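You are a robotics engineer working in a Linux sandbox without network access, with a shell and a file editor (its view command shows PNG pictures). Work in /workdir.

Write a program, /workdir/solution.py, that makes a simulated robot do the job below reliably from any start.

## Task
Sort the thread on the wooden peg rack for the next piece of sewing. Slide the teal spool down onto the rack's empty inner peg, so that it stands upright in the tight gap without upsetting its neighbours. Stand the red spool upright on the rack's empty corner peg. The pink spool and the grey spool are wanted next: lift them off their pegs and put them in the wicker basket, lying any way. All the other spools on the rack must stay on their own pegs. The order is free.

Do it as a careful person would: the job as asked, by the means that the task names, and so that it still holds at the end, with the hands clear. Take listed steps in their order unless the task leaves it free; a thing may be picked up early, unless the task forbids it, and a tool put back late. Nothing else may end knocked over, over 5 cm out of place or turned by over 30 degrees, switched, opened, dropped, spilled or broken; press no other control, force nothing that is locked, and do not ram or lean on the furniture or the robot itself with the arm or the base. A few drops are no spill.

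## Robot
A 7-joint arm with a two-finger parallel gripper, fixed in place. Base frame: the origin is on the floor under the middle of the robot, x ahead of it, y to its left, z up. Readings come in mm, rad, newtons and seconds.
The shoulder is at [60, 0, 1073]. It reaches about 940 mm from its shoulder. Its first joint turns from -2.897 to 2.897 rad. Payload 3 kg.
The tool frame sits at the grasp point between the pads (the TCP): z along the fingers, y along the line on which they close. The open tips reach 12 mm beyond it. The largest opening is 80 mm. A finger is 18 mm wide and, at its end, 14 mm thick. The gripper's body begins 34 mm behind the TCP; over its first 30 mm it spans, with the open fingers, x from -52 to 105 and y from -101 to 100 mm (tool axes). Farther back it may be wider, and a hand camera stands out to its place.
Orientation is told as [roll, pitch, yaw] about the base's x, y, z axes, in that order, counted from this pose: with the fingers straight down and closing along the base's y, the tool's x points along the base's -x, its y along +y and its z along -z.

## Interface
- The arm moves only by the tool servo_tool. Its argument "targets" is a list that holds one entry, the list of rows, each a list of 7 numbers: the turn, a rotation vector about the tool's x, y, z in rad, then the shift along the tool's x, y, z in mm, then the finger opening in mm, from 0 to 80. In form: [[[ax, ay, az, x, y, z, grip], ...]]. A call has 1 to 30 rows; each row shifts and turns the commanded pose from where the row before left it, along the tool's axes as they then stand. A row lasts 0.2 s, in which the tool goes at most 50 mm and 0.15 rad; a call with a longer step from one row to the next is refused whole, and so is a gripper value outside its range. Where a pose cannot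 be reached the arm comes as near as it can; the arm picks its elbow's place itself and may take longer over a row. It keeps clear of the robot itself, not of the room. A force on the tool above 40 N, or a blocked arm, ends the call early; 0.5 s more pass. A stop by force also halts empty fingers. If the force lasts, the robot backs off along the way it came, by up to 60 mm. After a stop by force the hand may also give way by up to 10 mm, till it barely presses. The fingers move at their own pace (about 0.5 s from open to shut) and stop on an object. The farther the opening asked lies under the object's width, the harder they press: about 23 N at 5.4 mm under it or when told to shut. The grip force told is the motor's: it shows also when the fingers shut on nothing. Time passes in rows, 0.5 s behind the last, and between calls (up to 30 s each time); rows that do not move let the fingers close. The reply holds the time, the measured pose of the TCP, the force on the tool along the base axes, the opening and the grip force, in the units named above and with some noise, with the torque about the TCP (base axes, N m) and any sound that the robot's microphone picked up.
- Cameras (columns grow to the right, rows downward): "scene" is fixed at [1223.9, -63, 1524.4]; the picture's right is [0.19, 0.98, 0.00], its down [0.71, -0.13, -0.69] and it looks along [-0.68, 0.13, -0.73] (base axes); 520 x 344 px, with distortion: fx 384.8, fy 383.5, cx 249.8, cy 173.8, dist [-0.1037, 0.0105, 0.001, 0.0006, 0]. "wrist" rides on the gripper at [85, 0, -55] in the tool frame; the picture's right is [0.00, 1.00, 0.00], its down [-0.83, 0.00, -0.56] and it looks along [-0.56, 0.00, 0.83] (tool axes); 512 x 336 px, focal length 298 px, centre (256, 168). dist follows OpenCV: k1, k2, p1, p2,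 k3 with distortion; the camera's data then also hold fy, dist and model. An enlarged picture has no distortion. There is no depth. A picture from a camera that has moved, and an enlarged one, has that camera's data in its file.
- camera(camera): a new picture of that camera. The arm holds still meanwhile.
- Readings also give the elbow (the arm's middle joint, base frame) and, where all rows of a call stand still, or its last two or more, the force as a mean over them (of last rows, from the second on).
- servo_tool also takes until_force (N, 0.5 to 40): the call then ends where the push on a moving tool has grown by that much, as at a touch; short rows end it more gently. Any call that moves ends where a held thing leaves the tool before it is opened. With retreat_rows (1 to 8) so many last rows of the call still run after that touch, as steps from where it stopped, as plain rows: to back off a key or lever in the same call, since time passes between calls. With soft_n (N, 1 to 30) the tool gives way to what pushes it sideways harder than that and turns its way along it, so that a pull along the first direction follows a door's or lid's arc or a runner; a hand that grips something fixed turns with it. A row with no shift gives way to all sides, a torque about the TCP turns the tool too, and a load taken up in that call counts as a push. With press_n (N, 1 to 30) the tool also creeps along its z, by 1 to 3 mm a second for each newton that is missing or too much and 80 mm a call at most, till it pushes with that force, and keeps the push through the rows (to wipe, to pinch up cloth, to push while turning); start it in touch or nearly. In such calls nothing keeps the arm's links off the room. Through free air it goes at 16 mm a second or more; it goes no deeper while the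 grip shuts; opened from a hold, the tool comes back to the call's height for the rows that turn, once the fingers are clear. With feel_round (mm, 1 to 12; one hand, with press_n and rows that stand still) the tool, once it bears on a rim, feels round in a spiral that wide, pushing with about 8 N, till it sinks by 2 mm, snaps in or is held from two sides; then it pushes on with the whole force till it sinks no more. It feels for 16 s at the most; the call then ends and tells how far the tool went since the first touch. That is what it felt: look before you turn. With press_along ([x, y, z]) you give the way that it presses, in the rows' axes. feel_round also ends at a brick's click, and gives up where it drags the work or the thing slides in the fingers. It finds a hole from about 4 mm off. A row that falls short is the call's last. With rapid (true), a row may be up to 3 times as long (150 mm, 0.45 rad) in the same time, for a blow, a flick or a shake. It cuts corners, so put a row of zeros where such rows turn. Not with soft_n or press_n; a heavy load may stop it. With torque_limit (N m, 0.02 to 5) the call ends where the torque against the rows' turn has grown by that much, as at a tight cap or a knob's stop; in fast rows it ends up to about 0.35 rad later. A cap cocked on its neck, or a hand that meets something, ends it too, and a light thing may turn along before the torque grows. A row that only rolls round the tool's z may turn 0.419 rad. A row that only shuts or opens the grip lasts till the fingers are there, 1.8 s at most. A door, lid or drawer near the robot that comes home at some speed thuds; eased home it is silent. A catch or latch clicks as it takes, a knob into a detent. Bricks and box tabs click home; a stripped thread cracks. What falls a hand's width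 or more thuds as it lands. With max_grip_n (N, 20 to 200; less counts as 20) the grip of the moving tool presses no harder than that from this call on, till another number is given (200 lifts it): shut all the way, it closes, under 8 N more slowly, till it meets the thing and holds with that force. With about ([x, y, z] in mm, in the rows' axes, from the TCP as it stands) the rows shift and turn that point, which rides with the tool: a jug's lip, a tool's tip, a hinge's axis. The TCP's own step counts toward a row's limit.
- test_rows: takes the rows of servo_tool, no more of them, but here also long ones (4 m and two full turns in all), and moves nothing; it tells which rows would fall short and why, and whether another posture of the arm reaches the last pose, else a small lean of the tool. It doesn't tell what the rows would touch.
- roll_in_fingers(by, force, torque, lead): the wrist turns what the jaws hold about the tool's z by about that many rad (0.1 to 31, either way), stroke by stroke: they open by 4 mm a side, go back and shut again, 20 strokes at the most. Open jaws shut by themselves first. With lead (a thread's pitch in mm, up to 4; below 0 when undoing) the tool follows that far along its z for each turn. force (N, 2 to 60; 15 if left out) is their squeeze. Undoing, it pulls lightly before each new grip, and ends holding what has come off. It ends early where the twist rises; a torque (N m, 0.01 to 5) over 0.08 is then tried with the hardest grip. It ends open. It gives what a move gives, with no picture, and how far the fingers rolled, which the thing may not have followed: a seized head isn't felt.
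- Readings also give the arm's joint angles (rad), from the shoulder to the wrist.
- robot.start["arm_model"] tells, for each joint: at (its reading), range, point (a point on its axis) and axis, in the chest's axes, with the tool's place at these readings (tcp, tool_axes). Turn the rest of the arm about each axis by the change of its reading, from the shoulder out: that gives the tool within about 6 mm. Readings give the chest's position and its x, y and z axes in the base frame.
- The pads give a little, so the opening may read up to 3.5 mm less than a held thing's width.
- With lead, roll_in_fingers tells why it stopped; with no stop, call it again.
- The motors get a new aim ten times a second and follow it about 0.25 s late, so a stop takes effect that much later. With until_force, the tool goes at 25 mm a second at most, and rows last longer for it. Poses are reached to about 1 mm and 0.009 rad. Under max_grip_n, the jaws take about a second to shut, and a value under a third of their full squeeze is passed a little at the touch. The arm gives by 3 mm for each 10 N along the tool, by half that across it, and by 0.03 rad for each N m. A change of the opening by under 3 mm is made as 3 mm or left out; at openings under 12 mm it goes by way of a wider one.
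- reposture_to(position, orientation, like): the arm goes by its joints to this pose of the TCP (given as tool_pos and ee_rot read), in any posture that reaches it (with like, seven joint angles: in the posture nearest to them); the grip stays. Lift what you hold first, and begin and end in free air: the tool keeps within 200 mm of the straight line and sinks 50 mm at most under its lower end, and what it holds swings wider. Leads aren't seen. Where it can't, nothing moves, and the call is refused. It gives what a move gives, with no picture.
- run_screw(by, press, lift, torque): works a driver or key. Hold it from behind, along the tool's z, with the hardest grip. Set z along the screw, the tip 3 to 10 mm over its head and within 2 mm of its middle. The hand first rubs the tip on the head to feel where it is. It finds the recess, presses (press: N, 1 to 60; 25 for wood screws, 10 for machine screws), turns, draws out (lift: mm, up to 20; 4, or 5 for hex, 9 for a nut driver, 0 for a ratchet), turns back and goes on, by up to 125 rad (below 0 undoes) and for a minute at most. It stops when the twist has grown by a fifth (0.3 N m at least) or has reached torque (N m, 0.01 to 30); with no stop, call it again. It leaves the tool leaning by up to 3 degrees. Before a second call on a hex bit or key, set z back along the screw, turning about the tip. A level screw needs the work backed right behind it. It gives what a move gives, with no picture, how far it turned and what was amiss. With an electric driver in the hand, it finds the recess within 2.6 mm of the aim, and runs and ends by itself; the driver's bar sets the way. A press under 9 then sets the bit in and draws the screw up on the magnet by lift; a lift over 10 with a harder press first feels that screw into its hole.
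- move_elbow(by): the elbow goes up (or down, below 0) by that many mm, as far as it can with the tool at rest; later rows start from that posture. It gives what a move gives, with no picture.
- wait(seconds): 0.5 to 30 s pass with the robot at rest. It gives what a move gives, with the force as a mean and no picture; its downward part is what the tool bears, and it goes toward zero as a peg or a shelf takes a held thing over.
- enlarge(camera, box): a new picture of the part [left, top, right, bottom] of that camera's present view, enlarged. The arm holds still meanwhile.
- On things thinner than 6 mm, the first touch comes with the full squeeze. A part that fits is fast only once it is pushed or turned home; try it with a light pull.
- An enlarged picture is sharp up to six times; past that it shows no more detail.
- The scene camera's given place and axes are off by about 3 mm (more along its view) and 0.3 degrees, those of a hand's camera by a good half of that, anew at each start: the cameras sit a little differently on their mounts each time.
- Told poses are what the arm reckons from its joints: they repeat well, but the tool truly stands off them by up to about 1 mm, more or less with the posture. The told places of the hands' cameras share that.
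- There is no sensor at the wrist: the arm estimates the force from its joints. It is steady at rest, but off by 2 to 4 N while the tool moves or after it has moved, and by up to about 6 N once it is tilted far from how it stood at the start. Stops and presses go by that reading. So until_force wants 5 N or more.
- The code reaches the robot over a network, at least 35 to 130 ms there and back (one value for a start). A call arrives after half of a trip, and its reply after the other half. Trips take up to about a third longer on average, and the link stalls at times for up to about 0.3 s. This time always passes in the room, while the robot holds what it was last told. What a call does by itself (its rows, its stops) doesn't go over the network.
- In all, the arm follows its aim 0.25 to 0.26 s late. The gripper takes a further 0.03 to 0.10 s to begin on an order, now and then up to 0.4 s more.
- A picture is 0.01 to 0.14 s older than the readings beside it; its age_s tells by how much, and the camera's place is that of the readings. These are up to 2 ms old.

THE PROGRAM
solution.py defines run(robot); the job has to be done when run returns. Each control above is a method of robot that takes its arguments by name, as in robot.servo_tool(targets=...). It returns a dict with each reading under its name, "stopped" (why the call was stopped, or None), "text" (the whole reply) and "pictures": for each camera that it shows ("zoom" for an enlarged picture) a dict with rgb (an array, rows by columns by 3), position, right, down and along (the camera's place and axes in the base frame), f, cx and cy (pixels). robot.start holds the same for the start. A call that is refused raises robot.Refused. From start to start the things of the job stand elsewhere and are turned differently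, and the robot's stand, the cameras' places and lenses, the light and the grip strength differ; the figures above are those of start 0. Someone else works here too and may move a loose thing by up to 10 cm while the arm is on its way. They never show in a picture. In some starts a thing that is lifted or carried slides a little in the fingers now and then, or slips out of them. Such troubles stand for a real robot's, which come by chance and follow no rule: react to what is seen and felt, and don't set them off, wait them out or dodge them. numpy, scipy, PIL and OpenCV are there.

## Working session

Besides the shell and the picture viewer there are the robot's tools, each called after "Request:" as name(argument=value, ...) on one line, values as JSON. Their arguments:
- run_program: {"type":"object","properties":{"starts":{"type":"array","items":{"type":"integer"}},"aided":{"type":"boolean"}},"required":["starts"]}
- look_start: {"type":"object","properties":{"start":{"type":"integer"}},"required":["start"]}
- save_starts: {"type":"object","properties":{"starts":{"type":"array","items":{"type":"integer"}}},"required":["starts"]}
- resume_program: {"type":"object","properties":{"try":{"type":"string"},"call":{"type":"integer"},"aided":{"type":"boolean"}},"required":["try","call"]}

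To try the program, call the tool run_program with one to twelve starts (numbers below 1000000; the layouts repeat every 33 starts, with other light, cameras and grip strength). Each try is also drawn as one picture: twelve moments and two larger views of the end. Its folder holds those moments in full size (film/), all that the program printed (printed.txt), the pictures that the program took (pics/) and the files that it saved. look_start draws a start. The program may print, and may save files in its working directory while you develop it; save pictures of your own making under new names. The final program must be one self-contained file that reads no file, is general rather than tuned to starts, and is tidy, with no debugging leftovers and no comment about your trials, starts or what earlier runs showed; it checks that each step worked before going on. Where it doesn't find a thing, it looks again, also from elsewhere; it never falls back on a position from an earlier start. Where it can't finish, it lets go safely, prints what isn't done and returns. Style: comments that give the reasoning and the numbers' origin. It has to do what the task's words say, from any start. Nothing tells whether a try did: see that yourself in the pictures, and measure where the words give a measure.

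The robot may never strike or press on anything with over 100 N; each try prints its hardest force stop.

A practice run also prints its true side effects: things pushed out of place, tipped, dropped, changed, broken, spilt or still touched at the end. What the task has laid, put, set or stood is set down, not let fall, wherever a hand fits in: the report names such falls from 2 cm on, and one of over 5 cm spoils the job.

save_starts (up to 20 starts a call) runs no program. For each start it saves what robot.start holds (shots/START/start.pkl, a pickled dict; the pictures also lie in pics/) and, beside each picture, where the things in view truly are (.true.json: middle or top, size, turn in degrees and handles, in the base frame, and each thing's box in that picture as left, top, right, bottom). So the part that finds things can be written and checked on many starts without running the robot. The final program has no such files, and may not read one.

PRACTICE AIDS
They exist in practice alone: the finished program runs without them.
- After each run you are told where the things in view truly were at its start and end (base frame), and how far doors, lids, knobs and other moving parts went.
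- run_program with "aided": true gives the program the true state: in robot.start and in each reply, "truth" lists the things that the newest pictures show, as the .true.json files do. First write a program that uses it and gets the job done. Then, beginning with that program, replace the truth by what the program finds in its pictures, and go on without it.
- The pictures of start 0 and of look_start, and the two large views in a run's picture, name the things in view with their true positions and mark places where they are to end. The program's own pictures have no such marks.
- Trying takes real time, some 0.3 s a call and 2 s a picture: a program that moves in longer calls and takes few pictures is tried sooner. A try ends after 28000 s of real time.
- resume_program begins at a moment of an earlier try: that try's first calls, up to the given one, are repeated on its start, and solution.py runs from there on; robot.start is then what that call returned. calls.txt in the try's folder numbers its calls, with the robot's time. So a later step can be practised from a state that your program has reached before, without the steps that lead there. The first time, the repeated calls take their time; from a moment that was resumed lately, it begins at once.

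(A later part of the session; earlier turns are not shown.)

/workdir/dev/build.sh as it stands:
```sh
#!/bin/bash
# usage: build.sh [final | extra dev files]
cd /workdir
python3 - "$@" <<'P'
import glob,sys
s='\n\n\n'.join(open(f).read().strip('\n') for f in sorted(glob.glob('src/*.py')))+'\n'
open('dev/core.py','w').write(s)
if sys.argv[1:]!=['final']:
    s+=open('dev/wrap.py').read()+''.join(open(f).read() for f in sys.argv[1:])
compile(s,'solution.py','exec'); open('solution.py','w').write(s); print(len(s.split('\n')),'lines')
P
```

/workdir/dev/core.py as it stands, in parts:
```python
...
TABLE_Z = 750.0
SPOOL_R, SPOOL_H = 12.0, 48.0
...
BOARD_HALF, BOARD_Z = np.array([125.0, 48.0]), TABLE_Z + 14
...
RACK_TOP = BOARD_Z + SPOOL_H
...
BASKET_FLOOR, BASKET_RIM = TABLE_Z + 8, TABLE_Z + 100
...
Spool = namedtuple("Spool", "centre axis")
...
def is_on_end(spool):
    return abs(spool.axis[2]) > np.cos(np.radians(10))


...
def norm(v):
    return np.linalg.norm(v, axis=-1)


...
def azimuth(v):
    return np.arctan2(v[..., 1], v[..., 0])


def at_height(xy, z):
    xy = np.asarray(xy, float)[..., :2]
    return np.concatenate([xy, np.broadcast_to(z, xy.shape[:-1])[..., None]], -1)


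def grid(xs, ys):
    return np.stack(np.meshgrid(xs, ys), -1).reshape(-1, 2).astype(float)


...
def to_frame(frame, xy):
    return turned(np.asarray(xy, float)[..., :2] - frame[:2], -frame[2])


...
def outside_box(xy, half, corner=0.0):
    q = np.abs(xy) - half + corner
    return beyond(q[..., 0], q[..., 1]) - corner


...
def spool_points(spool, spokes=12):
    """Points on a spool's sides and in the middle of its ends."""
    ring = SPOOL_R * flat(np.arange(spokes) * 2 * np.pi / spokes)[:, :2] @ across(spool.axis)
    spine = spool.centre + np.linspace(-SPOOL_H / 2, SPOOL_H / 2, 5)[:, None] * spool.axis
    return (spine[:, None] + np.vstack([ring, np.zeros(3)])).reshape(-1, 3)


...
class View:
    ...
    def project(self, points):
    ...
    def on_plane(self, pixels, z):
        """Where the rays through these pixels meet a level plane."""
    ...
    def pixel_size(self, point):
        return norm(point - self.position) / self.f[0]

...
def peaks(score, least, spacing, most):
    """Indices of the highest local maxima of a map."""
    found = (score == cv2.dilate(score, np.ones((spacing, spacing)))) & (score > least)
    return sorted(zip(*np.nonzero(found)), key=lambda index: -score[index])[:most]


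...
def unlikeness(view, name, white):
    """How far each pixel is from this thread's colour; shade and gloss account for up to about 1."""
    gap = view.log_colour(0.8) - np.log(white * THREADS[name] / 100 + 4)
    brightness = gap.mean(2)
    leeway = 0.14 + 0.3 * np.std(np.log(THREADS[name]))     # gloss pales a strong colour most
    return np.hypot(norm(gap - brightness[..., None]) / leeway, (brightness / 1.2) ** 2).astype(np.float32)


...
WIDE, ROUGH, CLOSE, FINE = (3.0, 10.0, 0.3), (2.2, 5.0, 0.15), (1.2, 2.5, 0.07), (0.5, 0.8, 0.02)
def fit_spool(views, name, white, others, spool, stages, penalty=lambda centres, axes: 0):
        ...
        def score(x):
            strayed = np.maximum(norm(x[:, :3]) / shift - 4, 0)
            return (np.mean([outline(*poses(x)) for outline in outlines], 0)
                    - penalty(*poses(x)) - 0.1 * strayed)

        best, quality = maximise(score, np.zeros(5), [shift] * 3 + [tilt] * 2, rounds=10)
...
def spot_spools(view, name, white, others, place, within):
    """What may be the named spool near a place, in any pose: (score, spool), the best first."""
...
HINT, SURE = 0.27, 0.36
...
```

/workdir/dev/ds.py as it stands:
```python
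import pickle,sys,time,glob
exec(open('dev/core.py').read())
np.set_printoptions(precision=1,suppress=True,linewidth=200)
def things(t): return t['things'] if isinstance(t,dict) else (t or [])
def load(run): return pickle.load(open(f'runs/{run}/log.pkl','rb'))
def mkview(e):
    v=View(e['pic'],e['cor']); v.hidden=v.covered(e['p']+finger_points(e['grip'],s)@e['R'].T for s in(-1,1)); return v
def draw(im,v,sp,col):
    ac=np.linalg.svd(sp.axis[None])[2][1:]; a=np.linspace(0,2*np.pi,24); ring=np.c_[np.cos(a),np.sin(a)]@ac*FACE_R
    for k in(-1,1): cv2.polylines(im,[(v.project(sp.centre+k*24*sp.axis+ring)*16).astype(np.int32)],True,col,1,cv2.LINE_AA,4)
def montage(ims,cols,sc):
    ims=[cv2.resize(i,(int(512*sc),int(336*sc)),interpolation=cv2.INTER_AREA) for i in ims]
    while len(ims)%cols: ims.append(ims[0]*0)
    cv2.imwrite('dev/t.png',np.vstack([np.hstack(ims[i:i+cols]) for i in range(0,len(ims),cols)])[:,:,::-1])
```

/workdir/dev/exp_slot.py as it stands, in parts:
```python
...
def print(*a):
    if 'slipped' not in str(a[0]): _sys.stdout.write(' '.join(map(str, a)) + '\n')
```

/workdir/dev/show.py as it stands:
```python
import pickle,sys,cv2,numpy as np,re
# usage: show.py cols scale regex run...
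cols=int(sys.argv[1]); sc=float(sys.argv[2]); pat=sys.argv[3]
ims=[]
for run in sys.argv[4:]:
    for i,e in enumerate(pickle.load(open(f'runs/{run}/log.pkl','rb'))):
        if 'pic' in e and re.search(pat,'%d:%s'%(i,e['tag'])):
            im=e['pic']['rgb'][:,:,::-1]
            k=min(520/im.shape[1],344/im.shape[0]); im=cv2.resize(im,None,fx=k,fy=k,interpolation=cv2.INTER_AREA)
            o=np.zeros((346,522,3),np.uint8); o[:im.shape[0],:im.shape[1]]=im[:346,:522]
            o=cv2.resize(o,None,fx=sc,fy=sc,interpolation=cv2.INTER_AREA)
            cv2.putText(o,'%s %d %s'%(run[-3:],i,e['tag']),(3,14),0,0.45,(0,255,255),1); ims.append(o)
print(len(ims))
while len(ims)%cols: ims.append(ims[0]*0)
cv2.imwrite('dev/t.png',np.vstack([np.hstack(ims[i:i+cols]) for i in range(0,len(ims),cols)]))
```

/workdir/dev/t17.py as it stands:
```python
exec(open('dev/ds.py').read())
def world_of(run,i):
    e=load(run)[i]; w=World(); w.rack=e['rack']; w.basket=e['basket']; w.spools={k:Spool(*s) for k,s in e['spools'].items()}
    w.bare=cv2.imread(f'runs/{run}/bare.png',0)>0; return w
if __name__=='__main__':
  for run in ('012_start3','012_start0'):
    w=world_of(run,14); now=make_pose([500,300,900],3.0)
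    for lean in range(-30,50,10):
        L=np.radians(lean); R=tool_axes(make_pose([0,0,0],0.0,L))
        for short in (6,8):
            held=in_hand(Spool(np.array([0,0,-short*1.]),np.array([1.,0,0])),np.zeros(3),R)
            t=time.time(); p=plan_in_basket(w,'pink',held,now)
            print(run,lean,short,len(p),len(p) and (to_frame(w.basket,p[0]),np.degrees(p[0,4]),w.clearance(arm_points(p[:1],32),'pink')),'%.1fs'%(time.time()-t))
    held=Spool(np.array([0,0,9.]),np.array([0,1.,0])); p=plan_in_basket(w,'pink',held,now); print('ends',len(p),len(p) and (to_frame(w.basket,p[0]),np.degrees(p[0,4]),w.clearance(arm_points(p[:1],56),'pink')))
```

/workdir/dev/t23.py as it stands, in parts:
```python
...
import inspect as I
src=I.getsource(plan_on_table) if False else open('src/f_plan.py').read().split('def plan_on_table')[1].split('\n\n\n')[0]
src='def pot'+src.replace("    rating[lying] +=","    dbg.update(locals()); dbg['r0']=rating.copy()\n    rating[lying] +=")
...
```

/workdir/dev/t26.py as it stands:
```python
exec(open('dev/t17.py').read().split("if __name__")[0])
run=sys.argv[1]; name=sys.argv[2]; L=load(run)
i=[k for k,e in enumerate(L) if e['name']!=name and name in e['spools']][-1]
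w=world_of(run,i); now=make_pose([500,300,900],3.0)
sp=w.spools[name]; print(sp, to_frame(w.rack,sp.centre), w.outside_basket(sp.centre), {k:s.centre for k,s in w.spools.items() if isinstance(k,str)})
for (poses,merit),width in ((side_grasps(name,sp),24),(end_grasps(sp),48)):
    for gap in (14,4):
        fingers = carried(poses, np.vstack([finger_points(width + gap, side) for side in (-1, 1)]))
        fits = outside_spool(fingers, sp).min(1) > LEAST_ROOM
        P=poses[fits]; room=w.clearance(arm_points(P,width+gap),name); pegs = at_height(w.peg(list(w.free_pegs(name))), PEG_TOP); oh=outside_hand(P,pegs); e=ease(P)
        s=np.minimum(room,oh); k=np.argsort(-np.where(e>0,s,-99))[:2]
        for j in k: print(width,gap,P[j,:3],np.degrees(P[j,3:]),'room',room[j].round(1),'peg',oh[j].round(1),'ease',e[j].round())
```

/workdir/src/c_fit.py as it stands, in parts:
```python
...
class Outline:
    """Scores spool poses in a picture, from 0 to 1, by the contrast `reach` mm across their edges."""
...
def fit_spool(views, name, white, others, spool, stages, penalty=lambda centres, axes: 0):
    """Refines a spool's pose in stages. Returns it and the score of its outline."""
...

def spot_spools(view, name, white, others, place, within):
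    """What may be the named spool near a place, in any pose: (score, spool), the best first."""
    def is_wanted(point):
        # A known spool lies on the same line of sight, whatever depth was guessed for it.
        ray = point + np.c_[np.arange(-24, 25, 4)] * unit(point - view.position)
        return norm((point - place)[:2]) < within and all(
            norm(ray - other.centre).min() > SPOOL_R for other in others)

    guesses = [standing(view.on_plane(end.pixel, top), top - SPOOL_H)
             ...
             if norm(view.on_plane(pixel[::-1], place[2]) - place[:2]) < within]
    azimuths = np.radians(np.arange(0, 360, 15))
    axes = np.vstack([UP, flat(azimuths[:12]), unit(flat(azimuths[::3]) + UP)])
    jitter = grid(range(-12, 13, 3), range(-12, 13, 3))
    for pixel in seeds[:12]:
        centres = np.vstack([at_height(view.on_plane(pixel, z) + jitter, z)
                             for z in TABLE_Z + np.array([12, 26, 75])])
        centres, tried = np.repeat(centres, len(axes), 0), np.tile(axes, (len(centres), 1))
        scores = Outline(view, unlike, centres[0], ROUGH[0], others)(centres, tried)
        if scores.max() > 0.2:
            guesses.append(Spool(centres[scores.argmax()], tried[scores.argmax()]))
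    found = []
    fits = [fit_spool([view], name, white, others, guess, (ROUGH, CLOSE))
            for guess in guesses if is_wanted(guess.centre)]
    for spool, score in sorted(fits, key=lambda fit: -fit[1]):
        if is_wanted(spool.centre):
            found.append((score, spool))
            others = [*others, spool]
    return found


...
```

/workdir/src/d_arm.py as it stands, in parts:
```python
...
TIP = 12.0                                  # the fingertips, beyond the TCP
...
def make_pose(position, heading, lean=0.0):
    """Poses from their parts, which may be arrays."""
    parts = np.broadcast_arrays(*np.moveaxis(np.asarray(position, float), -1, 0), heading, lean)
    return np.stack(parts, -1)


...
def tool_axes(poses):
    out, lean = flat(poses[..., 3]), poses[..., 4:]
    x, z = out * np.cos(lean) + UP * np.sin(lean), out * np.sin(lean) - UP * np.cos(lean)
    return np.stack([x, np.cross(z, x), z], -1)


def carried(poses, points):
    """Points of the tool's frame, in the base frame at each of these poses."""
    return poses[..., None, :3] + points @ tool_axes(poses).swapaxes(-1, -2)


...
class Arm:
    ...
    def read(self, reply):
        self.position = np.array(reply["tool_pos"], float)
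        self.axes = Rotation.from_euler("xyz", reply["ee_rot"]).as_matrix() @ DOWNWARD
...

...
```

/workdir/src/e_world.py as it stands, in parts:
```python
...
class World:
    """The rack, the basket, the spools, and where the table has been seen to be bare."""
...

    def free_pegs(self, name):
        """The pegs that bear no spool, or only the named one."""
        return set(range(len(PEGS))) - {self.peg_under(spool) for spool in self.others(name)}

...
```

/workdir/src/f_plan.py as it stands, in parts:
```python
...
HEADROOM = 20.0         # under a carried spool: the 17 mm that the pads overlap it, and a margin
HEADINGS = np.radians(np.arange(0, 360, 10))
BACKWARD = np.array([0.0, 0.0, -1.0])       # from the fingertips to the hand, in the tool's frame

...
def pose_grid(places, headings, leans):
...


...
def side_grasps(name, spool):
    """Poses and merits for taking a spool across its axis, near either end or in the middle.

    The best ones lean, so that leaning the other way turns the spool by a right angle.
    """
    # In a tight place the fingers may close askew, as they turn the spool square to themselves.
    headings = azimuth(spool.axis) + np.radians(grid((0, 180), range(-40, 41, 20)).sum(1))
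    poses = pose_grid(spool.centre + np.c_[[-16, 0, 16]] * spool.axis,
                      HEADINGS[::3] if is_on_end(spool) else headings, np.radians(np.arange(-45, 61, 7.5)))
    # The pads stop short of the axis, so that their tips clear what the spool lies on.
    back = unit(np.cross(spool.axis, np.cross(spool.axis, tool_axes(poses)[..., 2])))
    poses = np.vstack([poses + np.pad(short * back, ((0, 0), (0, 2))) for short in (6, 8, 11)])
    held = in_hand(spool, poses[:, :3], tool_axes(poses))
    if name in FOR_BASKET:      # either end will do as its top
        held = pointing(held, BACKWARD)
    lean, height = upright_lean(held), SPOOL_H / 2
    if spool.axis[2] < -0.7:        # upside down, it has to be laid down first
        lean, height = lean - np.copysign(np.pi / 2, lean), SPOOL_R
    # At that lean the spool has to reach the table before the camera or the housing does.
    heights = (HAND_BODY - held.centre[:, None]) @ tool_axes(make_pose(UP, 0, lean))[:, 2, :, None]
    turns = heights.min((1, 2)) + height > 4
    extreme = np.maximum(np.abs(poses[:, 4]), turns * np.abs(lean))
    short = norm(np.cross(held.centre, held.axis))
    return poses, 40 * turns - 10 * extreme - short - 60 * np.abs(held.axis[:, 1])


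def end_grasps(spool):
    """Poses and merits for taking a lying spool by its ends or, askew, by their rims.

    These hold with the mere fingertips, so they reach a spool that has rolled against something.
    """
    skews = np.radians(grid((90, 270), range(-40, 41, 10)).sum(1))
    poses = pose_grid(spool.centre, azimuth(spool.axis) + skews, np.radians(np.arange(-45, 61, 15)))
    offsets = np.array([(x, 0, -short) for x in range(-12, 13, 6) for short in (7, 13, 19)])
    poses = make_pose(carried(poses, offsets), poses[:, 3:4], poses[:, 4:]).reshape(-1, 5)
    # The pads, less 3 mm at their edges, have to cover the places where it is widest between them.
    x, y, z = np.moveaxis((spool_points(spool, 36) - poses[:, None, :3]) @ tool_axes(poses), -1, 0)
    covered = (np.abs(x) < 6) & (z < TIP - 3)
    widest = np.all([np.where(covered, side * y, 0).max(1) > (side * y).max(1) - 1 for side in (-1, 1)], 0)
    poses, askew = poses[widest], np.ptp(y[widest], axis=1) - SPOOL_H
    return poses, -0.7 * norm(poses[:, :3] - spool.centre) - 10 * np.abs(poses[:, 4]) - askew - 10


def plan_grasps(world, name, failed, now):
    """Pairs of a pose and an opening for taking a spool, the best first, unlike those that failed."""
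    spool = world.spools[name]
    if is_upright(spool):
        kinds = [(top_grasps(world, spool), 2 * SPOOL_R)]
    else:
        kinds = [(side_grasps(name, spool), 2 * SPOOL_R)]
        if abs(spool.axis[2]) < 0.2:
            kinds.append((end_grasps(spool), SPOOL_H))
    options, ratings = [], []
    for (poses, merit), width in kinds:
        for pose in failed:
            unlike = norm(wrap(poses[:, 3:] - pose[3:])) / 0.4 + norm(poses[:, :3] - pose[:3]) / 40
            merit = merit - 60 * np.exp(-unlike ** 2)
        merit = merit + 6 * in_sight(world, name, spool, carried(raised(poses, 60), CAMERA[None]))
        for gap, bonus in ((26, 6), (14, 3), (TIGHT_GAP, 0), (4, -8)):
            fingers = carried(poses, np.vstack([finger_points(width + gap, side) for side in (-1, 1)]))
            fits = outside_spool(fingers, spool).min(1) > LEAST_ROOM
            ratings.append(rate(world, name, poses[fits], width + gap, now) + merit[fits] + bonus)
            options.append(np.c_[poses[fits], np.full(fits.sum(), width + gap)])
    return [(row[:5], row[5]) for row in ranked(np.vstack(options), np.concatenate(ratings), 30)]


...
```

```bash
cd /workdir; python3 - <<'P'
import re
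f='src/f_plan.py'; s=open(f).read()
old=s[s.index("    skews = np.radians(grid((90, 270)"):s.index("def plan_grasps")]
new='''    skews = np.radians(grid((90, 270), range(-40, 41, 10)).sum(1))
    poses = pose_grid(spool.centre, azimuth(spool.axis) + skews, np.radians(np.arange(-45, 61, 15)))
    offsets = np.array([(x, 0, -short) for x in range(-12, 13, 6) for short in (7, 13, 19)])
    poses = make_pose(carried(poses, offsets), poses[:, 3:4], poses[:, 4:]).reshape(-1, 5)
    # The pads, less 3 mm at their edges, should cover the places where it is widest between them.
    x, y, z = np.moveaxis((spool_points(spool, 36) - poses[:, None, :3]) @ tool_axes(poses), -1, 0)
    covered = (np.abs(x) < 6) & (z < TIP - 3)
    missed = np.max([(side * y).max(1) - np.where(covered, side * y, 0).max(1) for side in (-1, 1)], 0)
    askew = np.ptp(y, axis=1) - SPOOL_H
    merit = -0.7 * norm(poses[:, :3] - spool.centre) - 10 * np.abs(poses[:, 4]) - askew - 6 * missed - 10
    return poses[missed < 4], merit[missed < 4]


'''
open(f,'w').write(s.replace(old,new))
P
dev/build.sh; OMP_NUM_THREADS=1 python3 dev/t26.py 026_start44 pink; OMP_NUM_THREADS=1 python3 dev/t26.py 026_start44 grey; grep -n "DROP\|SETBACK\|make_room\|^locate" runs/026_start44/notes.txt | cut -c1-170 | head -60
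```

```text
1835 lines
Spool(centre=array([259.2, 568.2, 762.1]), axis=array([-0.2, -1. ,  0. ])) [-151.7  -24.5] 46.9938343376011 {'teal': array([430.3, 568.6, 788. ]), 'red': array([311. , 615.3, 788. ]), 'pink': array([259.2, 568.2, 762.1])}
24 14 [255.8 552.7 768.3] [-83.4  -7.5] room -6.4 peg 1.9 ease 44.0
24 14 [255.9 552.7 770.3] [-83.4  -7.5] room -6.5 peg 3.9 ease 45.0
24 4 [259.3 568.4 773.1] [-103.4    0. ] room -7.8 peg 5.1 ease 57.0
24 4 [259.3 568.4 773.1] [76.6  0. ] room -7.8 peg 5.1 ease 4.0
48 14 [271.2 567.5 769.1] [-3.4  0. ] room 0.2 peg 14.5 ease 57.0
48 14 [271.2 567.5 775.1] [-3.4  0. ] room 0.2 peg 14.5 ease 58.0
48 4 [271.2 567.5 769.1] [-3.4  0. ] room 0.2 peg 14.5 ease 57.0
48 4 [271.2 567.5 775.1] [-3.4  0. ] room 0.2 peg 14.5 ease 58.0
Spool(centre=array([252.3, 638.6, 763.2]), axis=array([ 0.8, -0.6,  0. ])) [-159.2   45.9] 41.31487994735171 {'grey': array([252.3, 638.6, 763.2]), 'teal': array([430.4, 568.5, 788. ]), 'red': array([311.2, 615.2, 788. ])}
24 14 [265.  629.1 774.4] [-18.4  -7.5] room -3.0 peg 27.3 ease 65.0
24 14 [264.8 628.7 769.4] [-18.4   0. ] room -3.3 peg 26.8 ease 64.0
24 4 [264.7 628.8 774.4] [-38.4  22.5] room -7.7 peg 48.5 ease 79.0
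24 4 [264.7 628.8 774.4] [-38.4   0. ] room -7.7 peg 18.4 ease 64.0
48 14 [254.1 639.  769.9] [ 11.6 -15. ] room 1.1 peg 7.1 ease 72.0
48 14 [255.5 639.8 775.7] [ 21.6 -15. ] room -1.3 peg 2.0 ease 61.0
48 4 [254.1 639.  769.9] [ 11.6 -15. ] room 1.1 peg 7.1 ease 72.0
48 4 [259.8 648.  776.2] [51.6  0. ] room -1.8 peg 8.2 ease 31.0
21:locate red -> True 
34:locate teal -> True 
66:locate teal -> True 
74:locate red -> True 
87:DROP red [-109.24, -46.2] 885.8
90:put_on_peg SETBACK the red spool slipped out of the fingers
114:locate red -> True 
147:locate red -> True 
159:carry SETBACK the red spool slipped out of the fingers
160:put_on_peg SETBACK the red spool slipped out of the fingers
176:locate red -> True 
210:locate red -> True 
215:locate pink -> True 
228:DROP pink [-128.18, 2.01] 885.8
250:locate pink -> True 
251:pick SETBACK the hand does not fit round the pink spool
269:locate pink -> True 
270:pick SETBACK the hand does not fit round the pink spool
288:locate pink -> True 
289:  #241 mv sort/make_room/travel/follow/send 313.5 [269.3, 549.9, 847.8] F [-0.4, 0.0, 0.8] g 12.0 0.1 
290:  #242 mv sort/make_room/shift/send 316.7 [221.8, 550.7, 848.0] F [0.8, -1.3, -0.5] g 12.0 0.7 
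291:  #243 mv sort/make_room/shift/send 318.3 [236.4, 550.7, 877.6] F [0.9, 0.0, -1.3] g 12.0 0.0 
292:make_room pink -> True 
309:locate pink -> True 
310:make_room pink -> False 
311:pick SETBACK the hand does not fit round the pink spool
329:locate pink -> True 
330:make_room pink -> False 
331:pick SETBACK the hand does not fit round the pink spool
349:locate pink -> True 
350:make_room pink -> False 
351:pick SETBACK the hand does not fit round the pink spool
357:locate grey -> True 
370:DROP grey [-136.27, 29.09] 884.3
392:locate grey -> True 2.1s
393:pick SETBACK the hand does not fit round the grey spool
419:locate grey -> True 2.9s
420:pick SETBACK the hand does not fit round the grey spool
438:locate grey -> True 2.0s
439:make_room grey -> False 
440:pick SETBACK the hand does not fit round the grey spool
573:locate grey -> True 20.9s
574:make_room grey -> False 
575:pick SETBACK the hand does not fit round the grey spool
593:locate grey -> True 1.7s
594:make_room grey -> False 
595:pick SETBACK the hand does not fit round the grey spool
613:locate grey -> True 1.6s
614:make_room grey -> False 
615:pick SETBACK the hand does not fit round the grey spool
621:locate teal -> True 
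626:locate red -> True 
639:locate pink -> True 
640:pick SETBACK the hand does not fit round the pink spool
658:locate pink -> True 
659:pick SETBACK the hand does not fit round the pink spool
677:locate pink -> True 
678:make_room pink -> False 
679:pick SETBACK the hand does not fit round the pink spool
697:locate pink -> True 
```

```bash
cd /workdir; python3 - <<'P'
f='src/f_plan.py'; s=open(f).read()
s=s.replace("azimuth(spool.axis) + skews, np.radians(np.arange(-45, 61, 15)))","azimuth(spool.axis) + skews, LEANS)")
s=s.replace("HEADINGS[::3] if is_on_end(spool) else headings, np.radians(np.arange(-45, 61, 7.5)))","HEADINGS[::3] if is_on_end(spool) else headings, LEANS)")
s=s.replace("HEADINGS = np.radians(np.arange(0, 360, 10))\n","HEADINGS, LEANS = np.radians(np.arange(0, 360, 10)), np.radians(np.arange(-45, 61, 7.5))\n")
open(f,'w').write(s)
P
dev/build.sh; OMP_NUM_THREADS=1 python3 dev/t26.py 026_start44 pink | tail -4; OMP_NUM_THREADS=1 python3 dev/t26.py 026_start44 grey | tail -4; /usr/bin/time -v env OMP_NUM_THREADS=1 python3 dev/t18.py 025_start44 025_start43 2>&1 | grep -E "start|Maximum res"
```

```text
1835 lines
48 14 [255.8 568.4 781.7] [176.6   7.5] room 2.8 peg 8.7 ease 26.0
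48 14 [261.7 568.1 780.9] [-3.4 -7.5] room 1.1 peg 20.9 ease 61.0
48 4 [255.8 568.4 781.7] [176.6   7.5] room 2.8 peg 8.7 ease 26.0
48 4 [261.7 568.1 780.9] [-3.4 -7.5] room 1.1 peg 20.9 ease 61.0
48 14 [254.1 639.  769.9] [ 11.6 -15. ] room 1.1 peg 7.1 ease 72.0
48 14 [255.5 639.8 775.7] [ 21.6 -15. ] room -1.3 peg 2.0 ease 61.0
48 4 [254.1 639.  769.9] [ 11.6 -15. ] room 1.1 peg 7.1 ease 72.0
48 4 [253.5 640.8 782. ] [61.6 -7.5] room 0.5 peg 18.8 ease 22.0
```

```bash
cd /workdir; time OMP_NUM_THREADS=1 timeout 500 python3 dev/t18.py 025_start44 025_start43 2>&1 | tail -5
```

```text
025_start44 {'none': 15, 'ends': 6, 'side': 3} 6.4s
025_start43 {'none': 9, 'ends': 5, 'side': 10} 5.9s
real	2m30.375s
user	4m43.844s
sys	0m10.796s
```

```bash
cd /workdir; time SH=38 OMP_NUM_THREADS=1 timeout 550 python3 dev/t25.py 025_start44 025_start43 2>&1 | tail -5
```

```text
025_start44 {'side': 11, 'none': 1, 'ends': 12} 6.4s
025_start43 {'side': 17, 'ends': 7} 6.4s
real	2m35.116s
user	4m54.071s
sys	0m11.104s
```

```bash
cd /workdir; grep -n -A28 "DROP grey" runs/026_start48/notes.txt | grep -v " mv " | cut -c1-230; python3 dev/show.py 3 0.75 '^(8[6-9]|9[0-4]):' 026_start48
```

```text
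374:DROP grey [-114.39, -15.2] 885.4
381-  #314 PIC 86 sort/follow_basket/sight_basket/overlook/look_from/look
382-fit_basket [81.17, 533.2, 0.21] -> [83.62, 531.34, 0.16] 
384-  #317 PIC 87 sort/follow_rack/sight_rack/overlook/look_from/look
386-  #320 PIC 88 sort/locate/inspect/look_at/look_from/look
387-spot_spools grey [171.3300018310547, 150.52999877929688, 131.9600067138672] -> ((0.34, S([196.6 686.3 769. ] [-0.085, -0.493, 0.866])), (0.28, S([261.4 560.6 851.9] [-0.072, 0.915, 0.397]))) 
389-  #323 PIC 89 sort/locate/inspect/look_at/look_from/look
390-  #324 PIC 90 sort/locate/inspect/zoom/look
392-  #327 PIC 91 sort/locate/inspect/look_at/look_from/look
393-  #328 PIC 92 sort/locate/inspect/zoom/look
394-    fit (S([191.9 703.  749.5] [0.34, -0.223, 0.914]), 0.22)
396-  #331 PIC 93 sort/locate/inspect/look_at/look_from/look
397-  #332 PIC 94 sort/locate/inspect/zoom/look
399-  #335 PIC 95 sort/locate/inspect/look_at/look_from/look
400-  #336 PIC 96 sort/locate/inspect/zoom/look
401-    fit (S([242.3 574.2 806.1] [-0.176, 0.899, 0.401]), 0.17)
402-inspect grey S([295.8 627.  788. ] [0.0, 0.0, 1.0]) -> None 2.3s
9
```

View /workdir/dev/t.png

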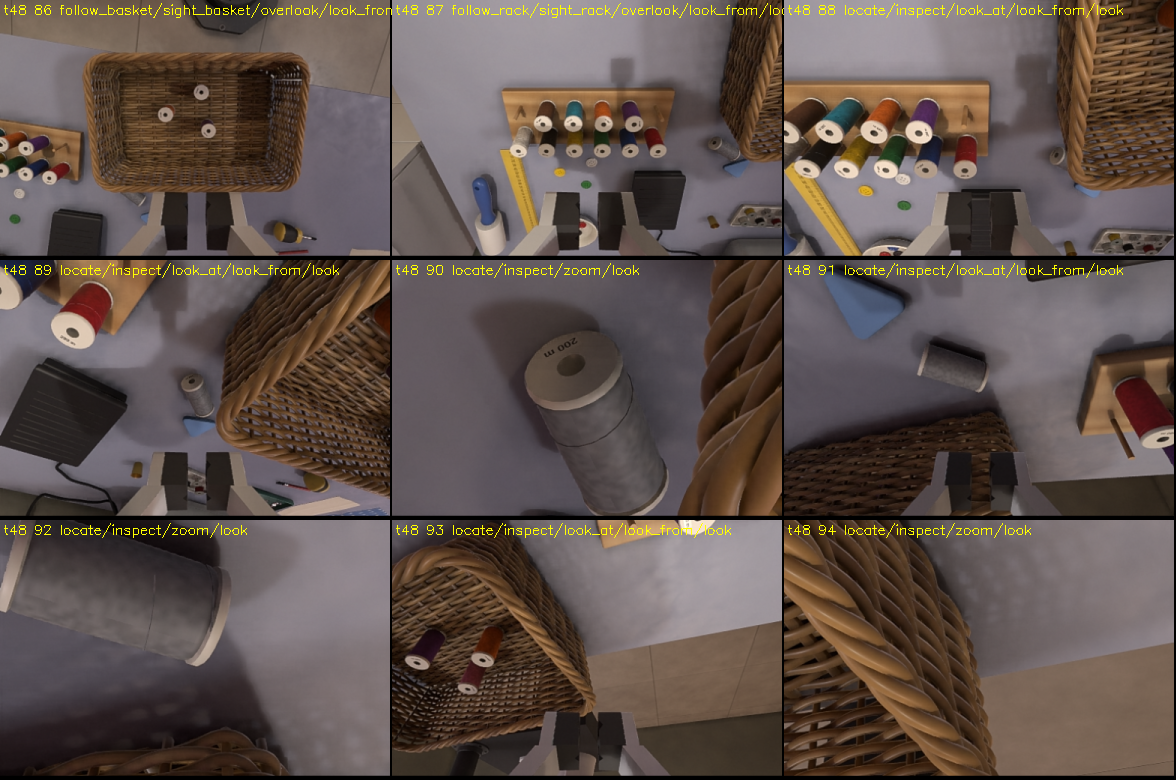

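```bash
cd /workdir; python3 - <<'P'
exec(open('dev/ds.py').read())
L=load('026_start48')
print([t for t in things(L[89]['truth']) if 'spool' in str(t)][:3])
print([ (i,e['tag'][-45:]) for i,e in enumerate(L)][86:104])
P
ls runs | wc -l; ls -d runs/02[0-6]* | tr '\n' ' '
```

```text
[{'name': 'thread spool', 'centre': [430.0, 617.0, 788.0], 'size': [24.0, 24.0, 48.0], 'yaw': 37.0, 'tilt': 0, 'foot_top_z': [764.0, 812.0]}, {'name': 'thread spool', 'centre': [311.0, 664.0, 788.0], 'size': [24.0, 24.0, 48.0], 'yaw': 178.0, 'tilt': 0, 'foot_top_z': [764.0, 812.0]}, {'name': 'thread spool', 'centre': [81.0, 483.0, 782.0], 'size': [24.0, 24.0, 48.0], 'yaw': 77.0, 'tilt': 0, 'foot_top_z': [758.0, 806.0]}]
[(86, 'w_basket/sight_basket/overlook/look_from/look'), (87, 'ollow_rack/sight_rack/overlook/look_from/look'), (88, 'locate/inspect/look_at/look_from/look'), (89, 'locate/inspect/look_at/look_from/look'), (90, 'locate/inspect/zoom/look'), (91, 'locate/inspect/look_at/look_from/look'), (92, 'locate/inspect/zoom/look'), (93, 'locate/inspect/look_at/look_from/look'), (94, 'locate/inspect/zoom/look'), (95, 'locate/inspect/look_at/look_from/look'), (96, 'locate/inspect/zoom/look'), (97, 'locate/guesses/look_at/look_from/look'), (98, 'locate/inspect/look_at/look_from/look'), (99, 'locate/guesses/look_at/look_from/look'), (100, 'locate/inspect/look_at/look_from/look'), (101, 'locate/inspect/look_at/look_from/look'), (102, 'locate/inspect/zoom/look'), (103, 'locate/inspect/look_at/look_from/look')]
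78
runs/020_start7 runs/021_start17 runs/021_start22 runs/021_start24 runs/021_start25 runs/022_start26 runs/022_start27 runs/022_start28 runs/022_start29 runs/022_start30 runs/022_start31 runs/022_start32 runs/023_start33 runs/023_start34 runs/023_start35 runs/023_start36 runs/023_start37 runs/023_start38 runs/024_start33 runs/024_start35 runs/024_start36 runs/024_start38 runs/024_start39 runs/024_start40 runs/025_start41 runs/025_start42 runs/025_start43 runs/025_start44 runs/025_start45 runs/025_start46 runs/026_start43 runs/026_start44 runs/026_start48 runs/026_start49 
```

```bash
cd /workdir; python3 - <<'P'
f='src/c_fit.py'; s=open(f).read()
old='''            strayed = np.maximum(norm(x[:, :3]) / shift - 4, 0)
            return (np.mean([outline(*poses(x)) for outline in outlines], 0)
                    - penalty(*poses(x)) - 0.1 * strayed)
'''
new='''            centres, axes = poses(x)
            strayed = np.maximum(norm(x[:, :3]) / shift - 4, 0)
            lowest = centres[:, 2] - SPOOL_H / 2 * np.abs(axes[:, 2]) - SPOOL_R * norm(axes[:, :2])
            sunk = np.maximum(TABLE_Z - 3 - lowest, 0)      # into the table, by more than a fit's error
            return (np.mean([outline(centres, axes) for outline in outlines], 0)
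                    - penalty(centres, axes) - 0.1 * strayed - 0.02 * sunk)
'''
assert old in s
open(f,'w').write(s.replace(old,new))
P
cp dev/core.py dev/core_old.py; dev/build.sh
cat > dev/t27.py <<'P'
exec(open('dev/ds.py').read())
import os
from multiprocessing import Pool
OLD={}; exec(open('dev/core_old.py').read(),OLD)
def cases(run):
    L=load(run); out=[]; ins=lambda i:i<len(L) and L[i]['tag'].endswith('inspect/look_at/look_from/look'); zo=lambda i:i<len(L) and L[i]['tag'].endswith('inspect/zoom/look')
    for i in range(len(L)):
        if ins(i) and not zo(i+1) and ins(i+1) and zo(i+2):
            ex=[i+1]+([i+3] if ins(i+3) and zo(i+4) else [])
            out.append((run,i,ex))
    return out
def job(c):
    run,i,ex=c; L=load(run); e=L[i]; name=e['name']; white=e['white']
    others=[Spool(*s) for k,s in e['spools'].items() if k!=name]
    T=[np.array(t['centre']) for k in [i]+ex for t in things(L[k]['truth']) if t['name']=='thread spool' and all(norm(np.array(t['centre'])-o.centre)>12 for o in others)]
    views=[mkview(L[k]) for k in [i]+ex]; v=views[0]
    place=at_height(v.on_plane(v.c,775),775)
    aim=at_height(views[1].on_plane(views[1].c,770),770)
    T=[t for t in T if norm((t-aim)[:2])<70]
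    res=[]
    for new in (0,1):
        ss,fs=(spot_spools,fit_spool) if new else (OLD['spot_spools'],OLD['fit_spool'])
        g=[s for q,s in ss(v,name,white,others,place,130) if q>HINT][:2]
        g=sorted(g,key=lambda s:norm((s.centre-aim)[:2]))[:1]
        if not g: res.append((None,0)); continue
        if new: g+=[s for m in views[1:] for s in [s for q,s in ss(m,name,white,others,g[0].centre,60) if q>HINT][:1]]
        sp,q=max((fs(views,name,white,others,s,(WIDE,ROUGH,CLOSE)) for s in g),key=lambda f:f[1])
        res.append((min([norm(sp.centre-t) for t in T],default=999),q))
    return run,i,name,len(T)>0,res
if __name__=='__main__':
    C=[]
    for r in sorted(glob.glob('runs/02[3-6]*')):
        cs=cases(os.path.basename(r)); g=[c for c in cs]
        C+=[c for c in cs if load(c[0])[c[1]]['name']=='grey'][:7] if cs else []
    print(len(C))
    for run,i,name,there,res in Pool(2).imap(job,C):
        print(run,i,name,'there' if there else 'absent',*['(%s %.2f)'%(d if d is None else round(d,1),q) for d,q in res],flush=True)
P
time OMP_NUM_THREADS=1 timeout 570 python3 dev/t27.py
```

```text
1838 lines
32
025_start42 51 grey there (2.9 0.65) (2.8 0.65)
025_start42 60 grey there (2.9 0.58) (2.9 0.58)
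025_start44 68 grey there (1.3 0.60) (1.4 0.60)
025_start45 68 grey there (1.7 0.53) (1.8 0.53)
025_start45 77 grey there (1.0 0.53) (1.0 0.53)
025_start46 51 grey there (2.8 0.33) (2.8 0.33)
025_start46 61 grey there (1.5 0.47) (1.5 0.47)
026_start43 121 grey there (2.4 0.68) (2.3 0.68)
026_start43 128 grey there (2.5 0.64) (2.5 0.64)
026_start43 135 grey there (2.4 0.65) (2.4 0.65)
026_start43 142 grey there (2.4 0.24) (1.8 0.46)
026_start43 152 grey there (2.7 0.63) (2.8 0.63)
026_start43 161 grey absent (999 0.25) (999 0.25)
026_start43 171 grey absent (999 0.25) (999 0.24)
026_start44 98 grey there (0.8 0.46) (0.7 0.46)
026_start44 105 grey absent (999 0.22) (999 0.22)
026_start44 116 grey there (0.4 0.49) (0.4 0.49)
026_start44 123 grey absent (999 0.22) (999 0.22)
026_start44 133 grey absent (999 0.26) (999 0.26)
026_start44 142 grey absent (999 0.28) (999 0.29)
026_start44 152 grey absent (999 0.31) (999 0.28)
026_start48 88 grey there (51.2 0.18) (175.9 0.12)
026_start48 100 grey absent (999 0.27) (999 0.27)
026_start48 110 grey absent (999 0.25) (999 0.26)
026_start48 119 grey absent (999 0.21) (999 0.21)
026_start48 129 grey absent (999 0.24) (999 0.29)
026_start48 138 grey absent (999 0.27) (999 0.27)
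026_start48 148 grey absent (999 0.31) (999 0.30)
026_start49 79 grey there (43.0 0.21) (0.4 0.49)
026_start49 89 grey there (1.3 0.59) (1.3 0.59)
026_start49 98 grey there (1.3 0.57) (1.3 0.57)
026_start49 107 grey there (1.0 0.57) (1.0 0.57)
real	1m31.281s
user	2m28.786s
sys	0m15.786s
```

```bash
cd /workdir; cat > dev/t28.py <<'P'
exec(open('dev/ds.py').read())
import os
from multiprocessing import Pool
def job(c):
    run,i=c; L=load(run); e=L[i]; name=e['name']; white=e['white']
    others=[Spool(*s) for k,s in e['spools'].items() if k!=name]; v=mkview(e)
    place=at_height(v.on_plane(v.c,750),750)
    T=[np.array(t['centre']) for t in things(e['truth']) if t['name']=='thread spool' and all(norm(np.array(t['centre'])-o.centre)>12 for o in others)]
    T=[t for t in T if norm((t-place)[:2])<260]
    f=spot_spools(v,name,white,others,place,260)
    hit=lambda s:any(norm(v.project(s.centre)-v.project(t))*v.pixel_size(t)<25 for t in T)
    return run,i,name,[t.tolist() for t in T],[('%.2f%s'%(q,'*' if hit(s) else ''),*np.round(s.centre).astype(int).tolist()) for q,s in f[:3]]
if __name__=='__main__':
    C=[]
    for r in sorted(glob.glob('runs/02[3-6]*')):
        run=os.path.basename(r); L=load(run)
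        C+=[(run,i) for i,e in enumerate(L) if e['name']=='grey' and 'locate/guesses/look_at' in e['tag']][:12]
    print(len(C))
    for r in Pool(2).imap(job,C): print(*r,flush=True)
P
time OMP_NUM_THREADS=1 timeout 570 python3 dev/t28.py
```

```text
27
025_start46 60 grey [[101.0, 473.0, 782.0]] [('0.38*', 85, 485, 765), ('0.28', 156, 376, 853), ('0.22', 321, 377, 829)]
026_start43 151 grey [[219.0, 530.0, 761.0]] [('0.69*', 218, 527, 763), ('0.29', 220, 682, 764), ('0.28', 127, 521, 823)]
026_start43 170 grey [[-49.0, 650.0, 761.0]] [('0.43*', -49, 640, 771), ('0.41', -16, 735, 795), ('0.40', -45, 716, 812)]
026_start43 189 grey [[-49.0, 650.0, 761.0]] [('0.38', -52, 718, 808), ('0.38', -20, 746, 785), ('0.38', -70, 768, 769)]
026_start44 132 grey [[251.0, 638.0, 761.0]] [('0.34', 257, 715, 780), ('0.33', 58, 769, 808), ('0.32', 304, 718, 767)]
026_start44 151 grey [[251.0, 638.0, 761.0]] [('0.45', 48, 789, 800), ('0.41', 78, 824, 792), ('0.38', 269, 673, 839)]
026_start44 161 grey [[251.0, 638.0, 761.0]] [('0.37', -63, 631, 780), ('0.35', -76, 586, 777), ('0.32', -79, 550, 774)]
026_start44 172 grey [[251.0, 638.0, 761.0]] [('0.57*', 251, 637, 762), ('0.29', 282, 526, 846), ('0.28', 300, 645, 831)]
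026_start44 271 grey [[251.0, 638.0, 761.0]] [('0.34', 64, 799, 780), ('0.34', 56, 773, 809), ('0.32', 258, 719, 765)]
026_start44 290 grey [[251.0, 638.0, 761.0]] [('0.43', 50, 793, 798), ('0.40', 106, 789, 798), ('0.37', 85, 826, 775)]
026_start44 298 grey [] [('0.42', -136, 679, 790), ('0.39', -1, 803, 849), ('0.38', 35, 793, 819)]
026_start44 313 grey [] [('0.43', 15, 774, 832), ('0.40', 73, 835, 770), ('0.40', 41, 813, 811)]
026_start44 328 grey [[251.0, 638.0, 761.0]] [('0.36', -54, 646, 771), ('0.34', -81, 595, 774), ('0.34', -69, 645, 772)]
026_start44 339 grey [[251.0, 638.0, 761.0]] [('0.39', -78, 513, 791), ('0.36', -82, 699, 768), ('0.35', 186, 662, 775)]
026_start44 342 grey [[251.0, 638.0, 761.0]] [('0.50*', 251, 638, 762), ('0.49', 56, 792, 798), ('0.41', 88, 825, 777)]
026_start44 352 grey [] [('0.29', -179, 341, 810), ('0.29', -203, 341, 810), ('0.29', -356, 362, 789)]
026_start48 97 grey [[180.0, 701.0, 761.0]] [('0.28', 160, 636, 792), ('0.26', 126, 676, 774), ('0.23', 233, 603, 788)]
026_start48 99 grey [[180.0, 701.0, 761.0]] [('0.34', 294, 700, 843), ('0.27', 304, 767, 778), ('0.27*', 214, 666, 791)]
026_start48 109 grey [[180.0, 701.0, 761.0]] [('0.41', 365, 384, 806), ('0.37', 184, 427, 788), ('0.32', 209, 418, 812)]
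026_start48 128 grey [[180.0, 701.0, 761.0]] [('0.41', 17, 805, 811), ('0.36', -2, 847, 784), ('0.36', 314, 784, 773)]
026_start48 147 grey [[180.0, 701.0, 761.0]] [('0.46', 53, 834, 805), ('0.42', 84, 874, 789), ('0.41', 268, 726, 834)]
026_start48 157 grey [[180.0, 701.0, 761.0]] [('0.30', -29, 624, 792), ('0.30', 242, 504, 786), ('0.29', 57, 411, 851)]
026_start48 172 grey [] [('0.36', 674, 599, 816), ('0.33', 567, 393, 793), ('0.32', 388, 386, 810)]
026_start48 182 grey [] [('0.40', 469, 855, 812), ('0.37', 677, 718, 806), ('0.35', 441, 901, 832)]
026_start48 183 grey [] [('0.44', -30, 337, 827), ('0.43', -22, 320, 796), ('0.38', 52, 284, 818)]
026_start48 200 grey [[180.0, 701.0, 761.0]] [('0.55*', 179, 700, 762), ('0.42', -140, 733, 774), ('0.36*', 144, 669, 809)]
026_start49 88 grey [[262.0, 667.0, 761.0]] [('0.49*', 262, 668, 760), ('0.35', 57, 642, 804), ('0.30', 238, 597, 814)]
real	0m26.174s
user	0m45.841s
sys	0m3.897s
```

```bash
cd /workdir; python3 - <<'P'
def sub(f,old,new):
    s=open(f).read(); assert s.count(old)==1,(f,old,s.count(old)); open(f,'w').write(s.replace(old,new))
sub('src/c_fit.py','''            centres, axes = poses(x)
            strayed = np.maximum(norm(x[:, :3]) / shift - 4, 0)
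            lowest = centres[:, 2] - SPOOL_H / 2 * np.abs(axes[:, 2]) - SPOOL_R * norm(axes[:, :2])
            sunk = np.maximum(TABLE_Z - 3 - lowest, 0)      # into the table, by more than a fit's error
            return (np.mean([outline(centres, axes) for outline in outlines], 0)
                    - penalty(centres, axes) - 0.1 * strayed - 0.02 * sunk)
''','''            strayed = np.maximum(norm(x[:, :3]) / shift - 4, 0)
            return (np.mean([outline(*poses(x)) for outline in outlines], 0)
                    - penalty(*poses(x)) - 0.1 * strayed)
''')
sub('src/c_fit.py','def spot_spools(view, name, white, others, place, within):','def spot_spools(view, name, white, others, place, within, penalty):')
sub('src/c_fit.py','''        scores = Outline(view, unlike, centres[0], ROUGH[0], others)(centres, tried)
''','''        scores = Outline(view, unlike, centres[0], ROUGH[0], others)(centres, tried) - penalty(centres, tried)
''')
sub('src/c_fit.py','others, guess, (ROUGH, CLOSE))','others, guess, (ROUGH, CLOSE), penalty)')
sub('src/e_world.py','''    def free_pegs(self, name):''','''    def unsupported(self, centres, axes):
        """Grows for poses in which a loose spool would be sunk into the table, afloat, or leaning."""
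        rise, level = np.abs(axes[:, 2]), norm(axes[:, :2])
        lowest = centres[:, 2] - SPOOL_H / 2 * rise - SPOOL_R * level
        over_rack = outside_box(to_frame(self.rack, centres), BOARD_HALF) < SPOOL_R
        afloat = np.maximum(lowest - np.where(over_rack, RACK_TOP, BASKET_FLOOR), 0)
        # It may yet lie or lean on something unknown, so that is only made a little less likely.
        return (0.02 * np.maximum(TABLE_Z - 3 - lowest, 0) + 0.003 * np.minimum(afloat, 50)
                + 0.08 * rise * level * ~over_rack)

    def free_pegs(self, name):''')
P
dev/build.sh
python3 - <<'P'
s=open('/workdir/dev/t28.py').read()
s=s.replace("f=spot_spools(v,name,white,others,place,260)","w=World(); w.rack=e['rack']; f=spot_spools(v,name,white,others,place,260,w.unsupported)")
open('/workdir/dev/t28.py','w').write(s)
s=open('/workdir/dev/t27.py').read()
s=s.replace("ss,fs=(spot_spools,fit_spool) if new","w=World(); w.rack=e['rack']\n        ss,fs=(lambda *a:spot_spools(*a,w.unsupported),lambda *a:fit_spool(*a,w.unsupported)) if new")
open('/workdir/dev/t27.py','w').write(s)
P
OMP_NUM_THREADS=1 timeout 570 python3 dev/t28.py; OMP_NUM_THREADS=1 timeout 400 python3 dev/t27.py
```

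```text
1845 lines
27
025_start46 60 grey [[101.0, 473.0, 782.0]] [('0.36*', 85, 486, 765), ('0.20', 374, 377, 776), ('0.19', 332, 377, 782)]
026_start43 151 grey [[219.0, 530.0, 761.0]] [('0.69*', 218, 527, 762), ('0.29', 221, 682, 763), ('0.27', 105, 555, 771)]
026_start43 170 grey [[-49.0, 650.0, 761.0]] [('0.46*', -50, 644, 767), ('0.34', -46, 737, 795), ('0.34', -39, 796, 770)]
026_start43 189 grey [[-49.0, 650.0, 761.0]] [('0.43*', -50, 643, 767), ('0.34', -69, 769, 769), ('0.34', -20, 748, 783)]
026_start44 132 grey [[251.0, 638.0, 761.0]] [('0.33', 256, 725, 770), ('0.30', 305, 722, 763), ('0.27', 9, 655, 784)]
026_start44 151 grey [[251.0, 638.0, 761.0]] [('0.38', 81, 834, 768), ('0.33', 67, 826, 777), ('0.33', 411, 876, 768)]
026_start44 161 grey [[251.0, 638.0, 761.0]] [('0.33', -88, 625, 761), ('0.31', -82, 648, 760), ('0.31', -84, 565, 769)]
026_start44 172 grey [[251.0, 638.0, 761.0]] [('0.57*', 252, 637, 763), ('0.26*', 292, 590, 802), ('0.25', 243, 740, 767)]
026_start44 271 grey [[251.0, 638.0, 761.0]] [('0.32', 64, 791, 788), ('0.31', 258, 720, 764), ('0.25', 305, 725, 764)]
026_start44 290 grey [[251.0, 638.0, 761.0]] [('0.37', 81, 836, 769), ('0.35', 41, 819, 785), ('0.33', 257, 724, 771)]
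026_start44 298 grey [] [('0.38', -138, 680, 784), ('0.35', 25, 826, 784), ('0.33', -9, 829, 783)]
026_start44 313 grey [] [('0.37', -7, 817, 784), ('0.32', 43, 815, 775), ('0.31', -98, 572, 784)]
026_start44 328 grey [[251.0, 638.0, 761.0]] [('0.34', -49, 655, 770), ('0.33', -67, 643, 774), ('0.30', -82, 556, 771)]
026_start44 339 grey [[251.0, 638.0, 761.0]] [('0.37', -102, 554, 775), ('0.37', -90, 526, 771), ('0.34', -81, 696, 770)]
026_start44 342 grey [[251.0, 638.0, 761.0]] [('0.40', 52, 796, 794), ('0.40', 82, 833, 770), ('0.34', 411, 878, 767)]
026_start44 352 grey [] [('0.27', -383, 369, 771), ('0.26', -367, 369, 770), ('0.26', -46, 634, 784)]
026_start48 97 grey [[180.0, 701.0, 761.0]] [('0.25', 157, 641, 784), ('0.22', 274, 625, 771), ('0.22', 227, 616, 770)]
026_start48 99 grey [[180.0, 701.0, 761.0]] [('0.27', 300, 777, 770), ('0.26', 255, 775, 767), ('0.22*', 209, 672, 784)]
026_start48 109 grey [[180.0, 701.0, 761.0]] [('0.36', 376, 396, 772), ('0.33', 179, 430, 782), ('0.32', 347, 418, 771)]
026_start48 128 grey [[180.0, 701.0, 761.0]] [('0.34', 3, 849, 784), ('0.34', 309, 775, 760), ('0.30', 216, 661, 763)]
026_start48 147 grey [[180.0, 701.0, 761.0]] [('0.38', 256, 772, 772), ('0.37', 83, 880, 771), ('0.37', 41, 854, 785)]
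026_start48 157 grey [[180.0, 701.0, 761.0]] [('0.27', 242, 497, 777), ('0.24', -37, 624, 775), ('0.23', 192, 428, 770)]
026_start48 172 grey [] [('0.28', 699, 647, 774), ('0.28', 569, 397, 782), ('0.27', 702, 466, 767)]
026_start48 182 grey [] [('0.33', 699, 733, 774), ('0.29', 702, 777, 770), ('0.28', 701, 864, 772)]
026_start48 183 grey [] [('0.38', -18, 311, 780), ('0.31', 102, 635, 784), ('0.20', 100, 222, 770)]
026_start48 200 grey [[180.0, 701.0, 761.0]] [('0.55*', 179, 700, 762), ('0.35', -141, 730, 771), ('0.28', 67, 884, 765)]
026_start49 88 grey [[262.0, 667.0, 761.0]] [('0.49*', 262, 667, 760), ('0.29', 229, 633, 774), ('0.28', 43, 657, 789)]
32
025_start42 51 grey there (2.9 0.65) (2.9 0.65)
025_start42 60 grey there (2.9 0.58) (2.9 0.58)
025_start44 68 grey there (1.3 0.60) (1.3 0.59)
025_start45 68 grey there (1.7 0.53) (1.7 0.53)
025_start45 77 grey there (1.0 0.53) (1.0 0.53)
025_start46 51 grey there (2.8 0.33) (2.7 0.33)
025_start46 61 grey there (1.5 0.47) (1.4 0.47)
026_start43 121 grey there (2.4 0.68) (2.3 0.68)
026_start43 128 grey there (2.5 0.64) (2.5 0.64)
026_start43 135 grey there (2.4 0.65) (2.3 0.65)
026_start43 142 grey there (2.4 0.24) (1.8 0.46)
026_start43 152 grey there (2.7 0.63) (2.7 0.62)
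026_start43 161 grey absent (999 0.25) (999 0.31)
026_start43 171 grey absent (999 0.25) (999 0.32)
026_start44 98 grey there (0.8 0.46) (0.8 0.46)
026_start44 105 grey absent (999 0.22) (999 0.22)
026_start44 116 grey there (0.4 0.49) (0.3 0.49)
026_start44 123 grey absent (999 0.22) (999 0.21)
026_start44 133 grey absent (999 0.26) (999 0.26)
026_start44 142 grey absent (999 0.28) (999 0.29)
026_start44 152 grey absent (999 0.31) (999 0.25)
026_start48 88 grey there (51.2 0.18) (0.6 0.40)
026_start48 100 grey absent (999 0.27) (999 0.27)
026_start48 110 grey absent (999 0.25) (999 0.20)
026_start48 119 grey absent (999 0.21) (999 0.16)
026_start48 129 grey absent (999 0.24) (999 0.27)
026_start48 138 grey absent (999 0.27) (999 0.27)
026_start48 148 grey absent (999 0.31) (999 0.28)
026_start49 79 grey there (43.0 0.21) (0.3 0.49)
026_start49 89 grey there (1.3 0.59) (1.3 0.59)
026_start49 98 grey there (1.3 0.57) (1.3 0.57)
026_start49 107 grey there (1.0 0.57) (1.0 0.57)
```

```bash
cd /workdir; cat > dev/t29.py <<'P'
exec(open('dev/ds.py').read())
L=load('026_start44'); ims=[]
for i in (342,132,151,161):
    e=L[i]; v=mkview(e); im=e['pic']['rgb'].copy(); t=np.array([251,638,762.]); name='grey'
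    others=[Spool(*s) for k,s in e['spools'].items() if k!=name]; place=at_height(v.on_plane(v.c,750),750)
    unlike = unlikeness(v, name, e['white'])
    like = ~(v.hidden | v.covered(map(spool_points, others))) / (1 + (unlike / 0.6) ** 2)
    size = 6 / v.pixel_size(place)
    blobs = cv2.GaussianBlur(like, (0, 0), size) - 0.9 * cv2.GaussianBlur(like, (0, 0), 2.5 * size)
    seeds = [pixel[::-1] for pixel in peaks(blobs, 0.06, int(3 * size) + 1, 60) if norm(v.on_plane(pixel[::-1], place[2]) - place[:2]) < 260]
    for k,p in enumerate(seeds): cv2.circle(im,(int(p[0]),int(p[1])),2,(255,255,0) if k<12 else (255,0,0),-1)
    cv2.circle(im,tuple(v.project(t).astype(int).tolist()),22,(0,255,0),1); ims.append(im)
    print(i,len(seeds),[k for k,p in enumerate(seeds) if norm(np.array(p)-v.project(t))<20])
montage(ims,2,1.0)
P
python3 dev/t29.py
```

```text
342 32 []
132 33 [0, 1]
151 31 []
161 42 [0, 1]
```

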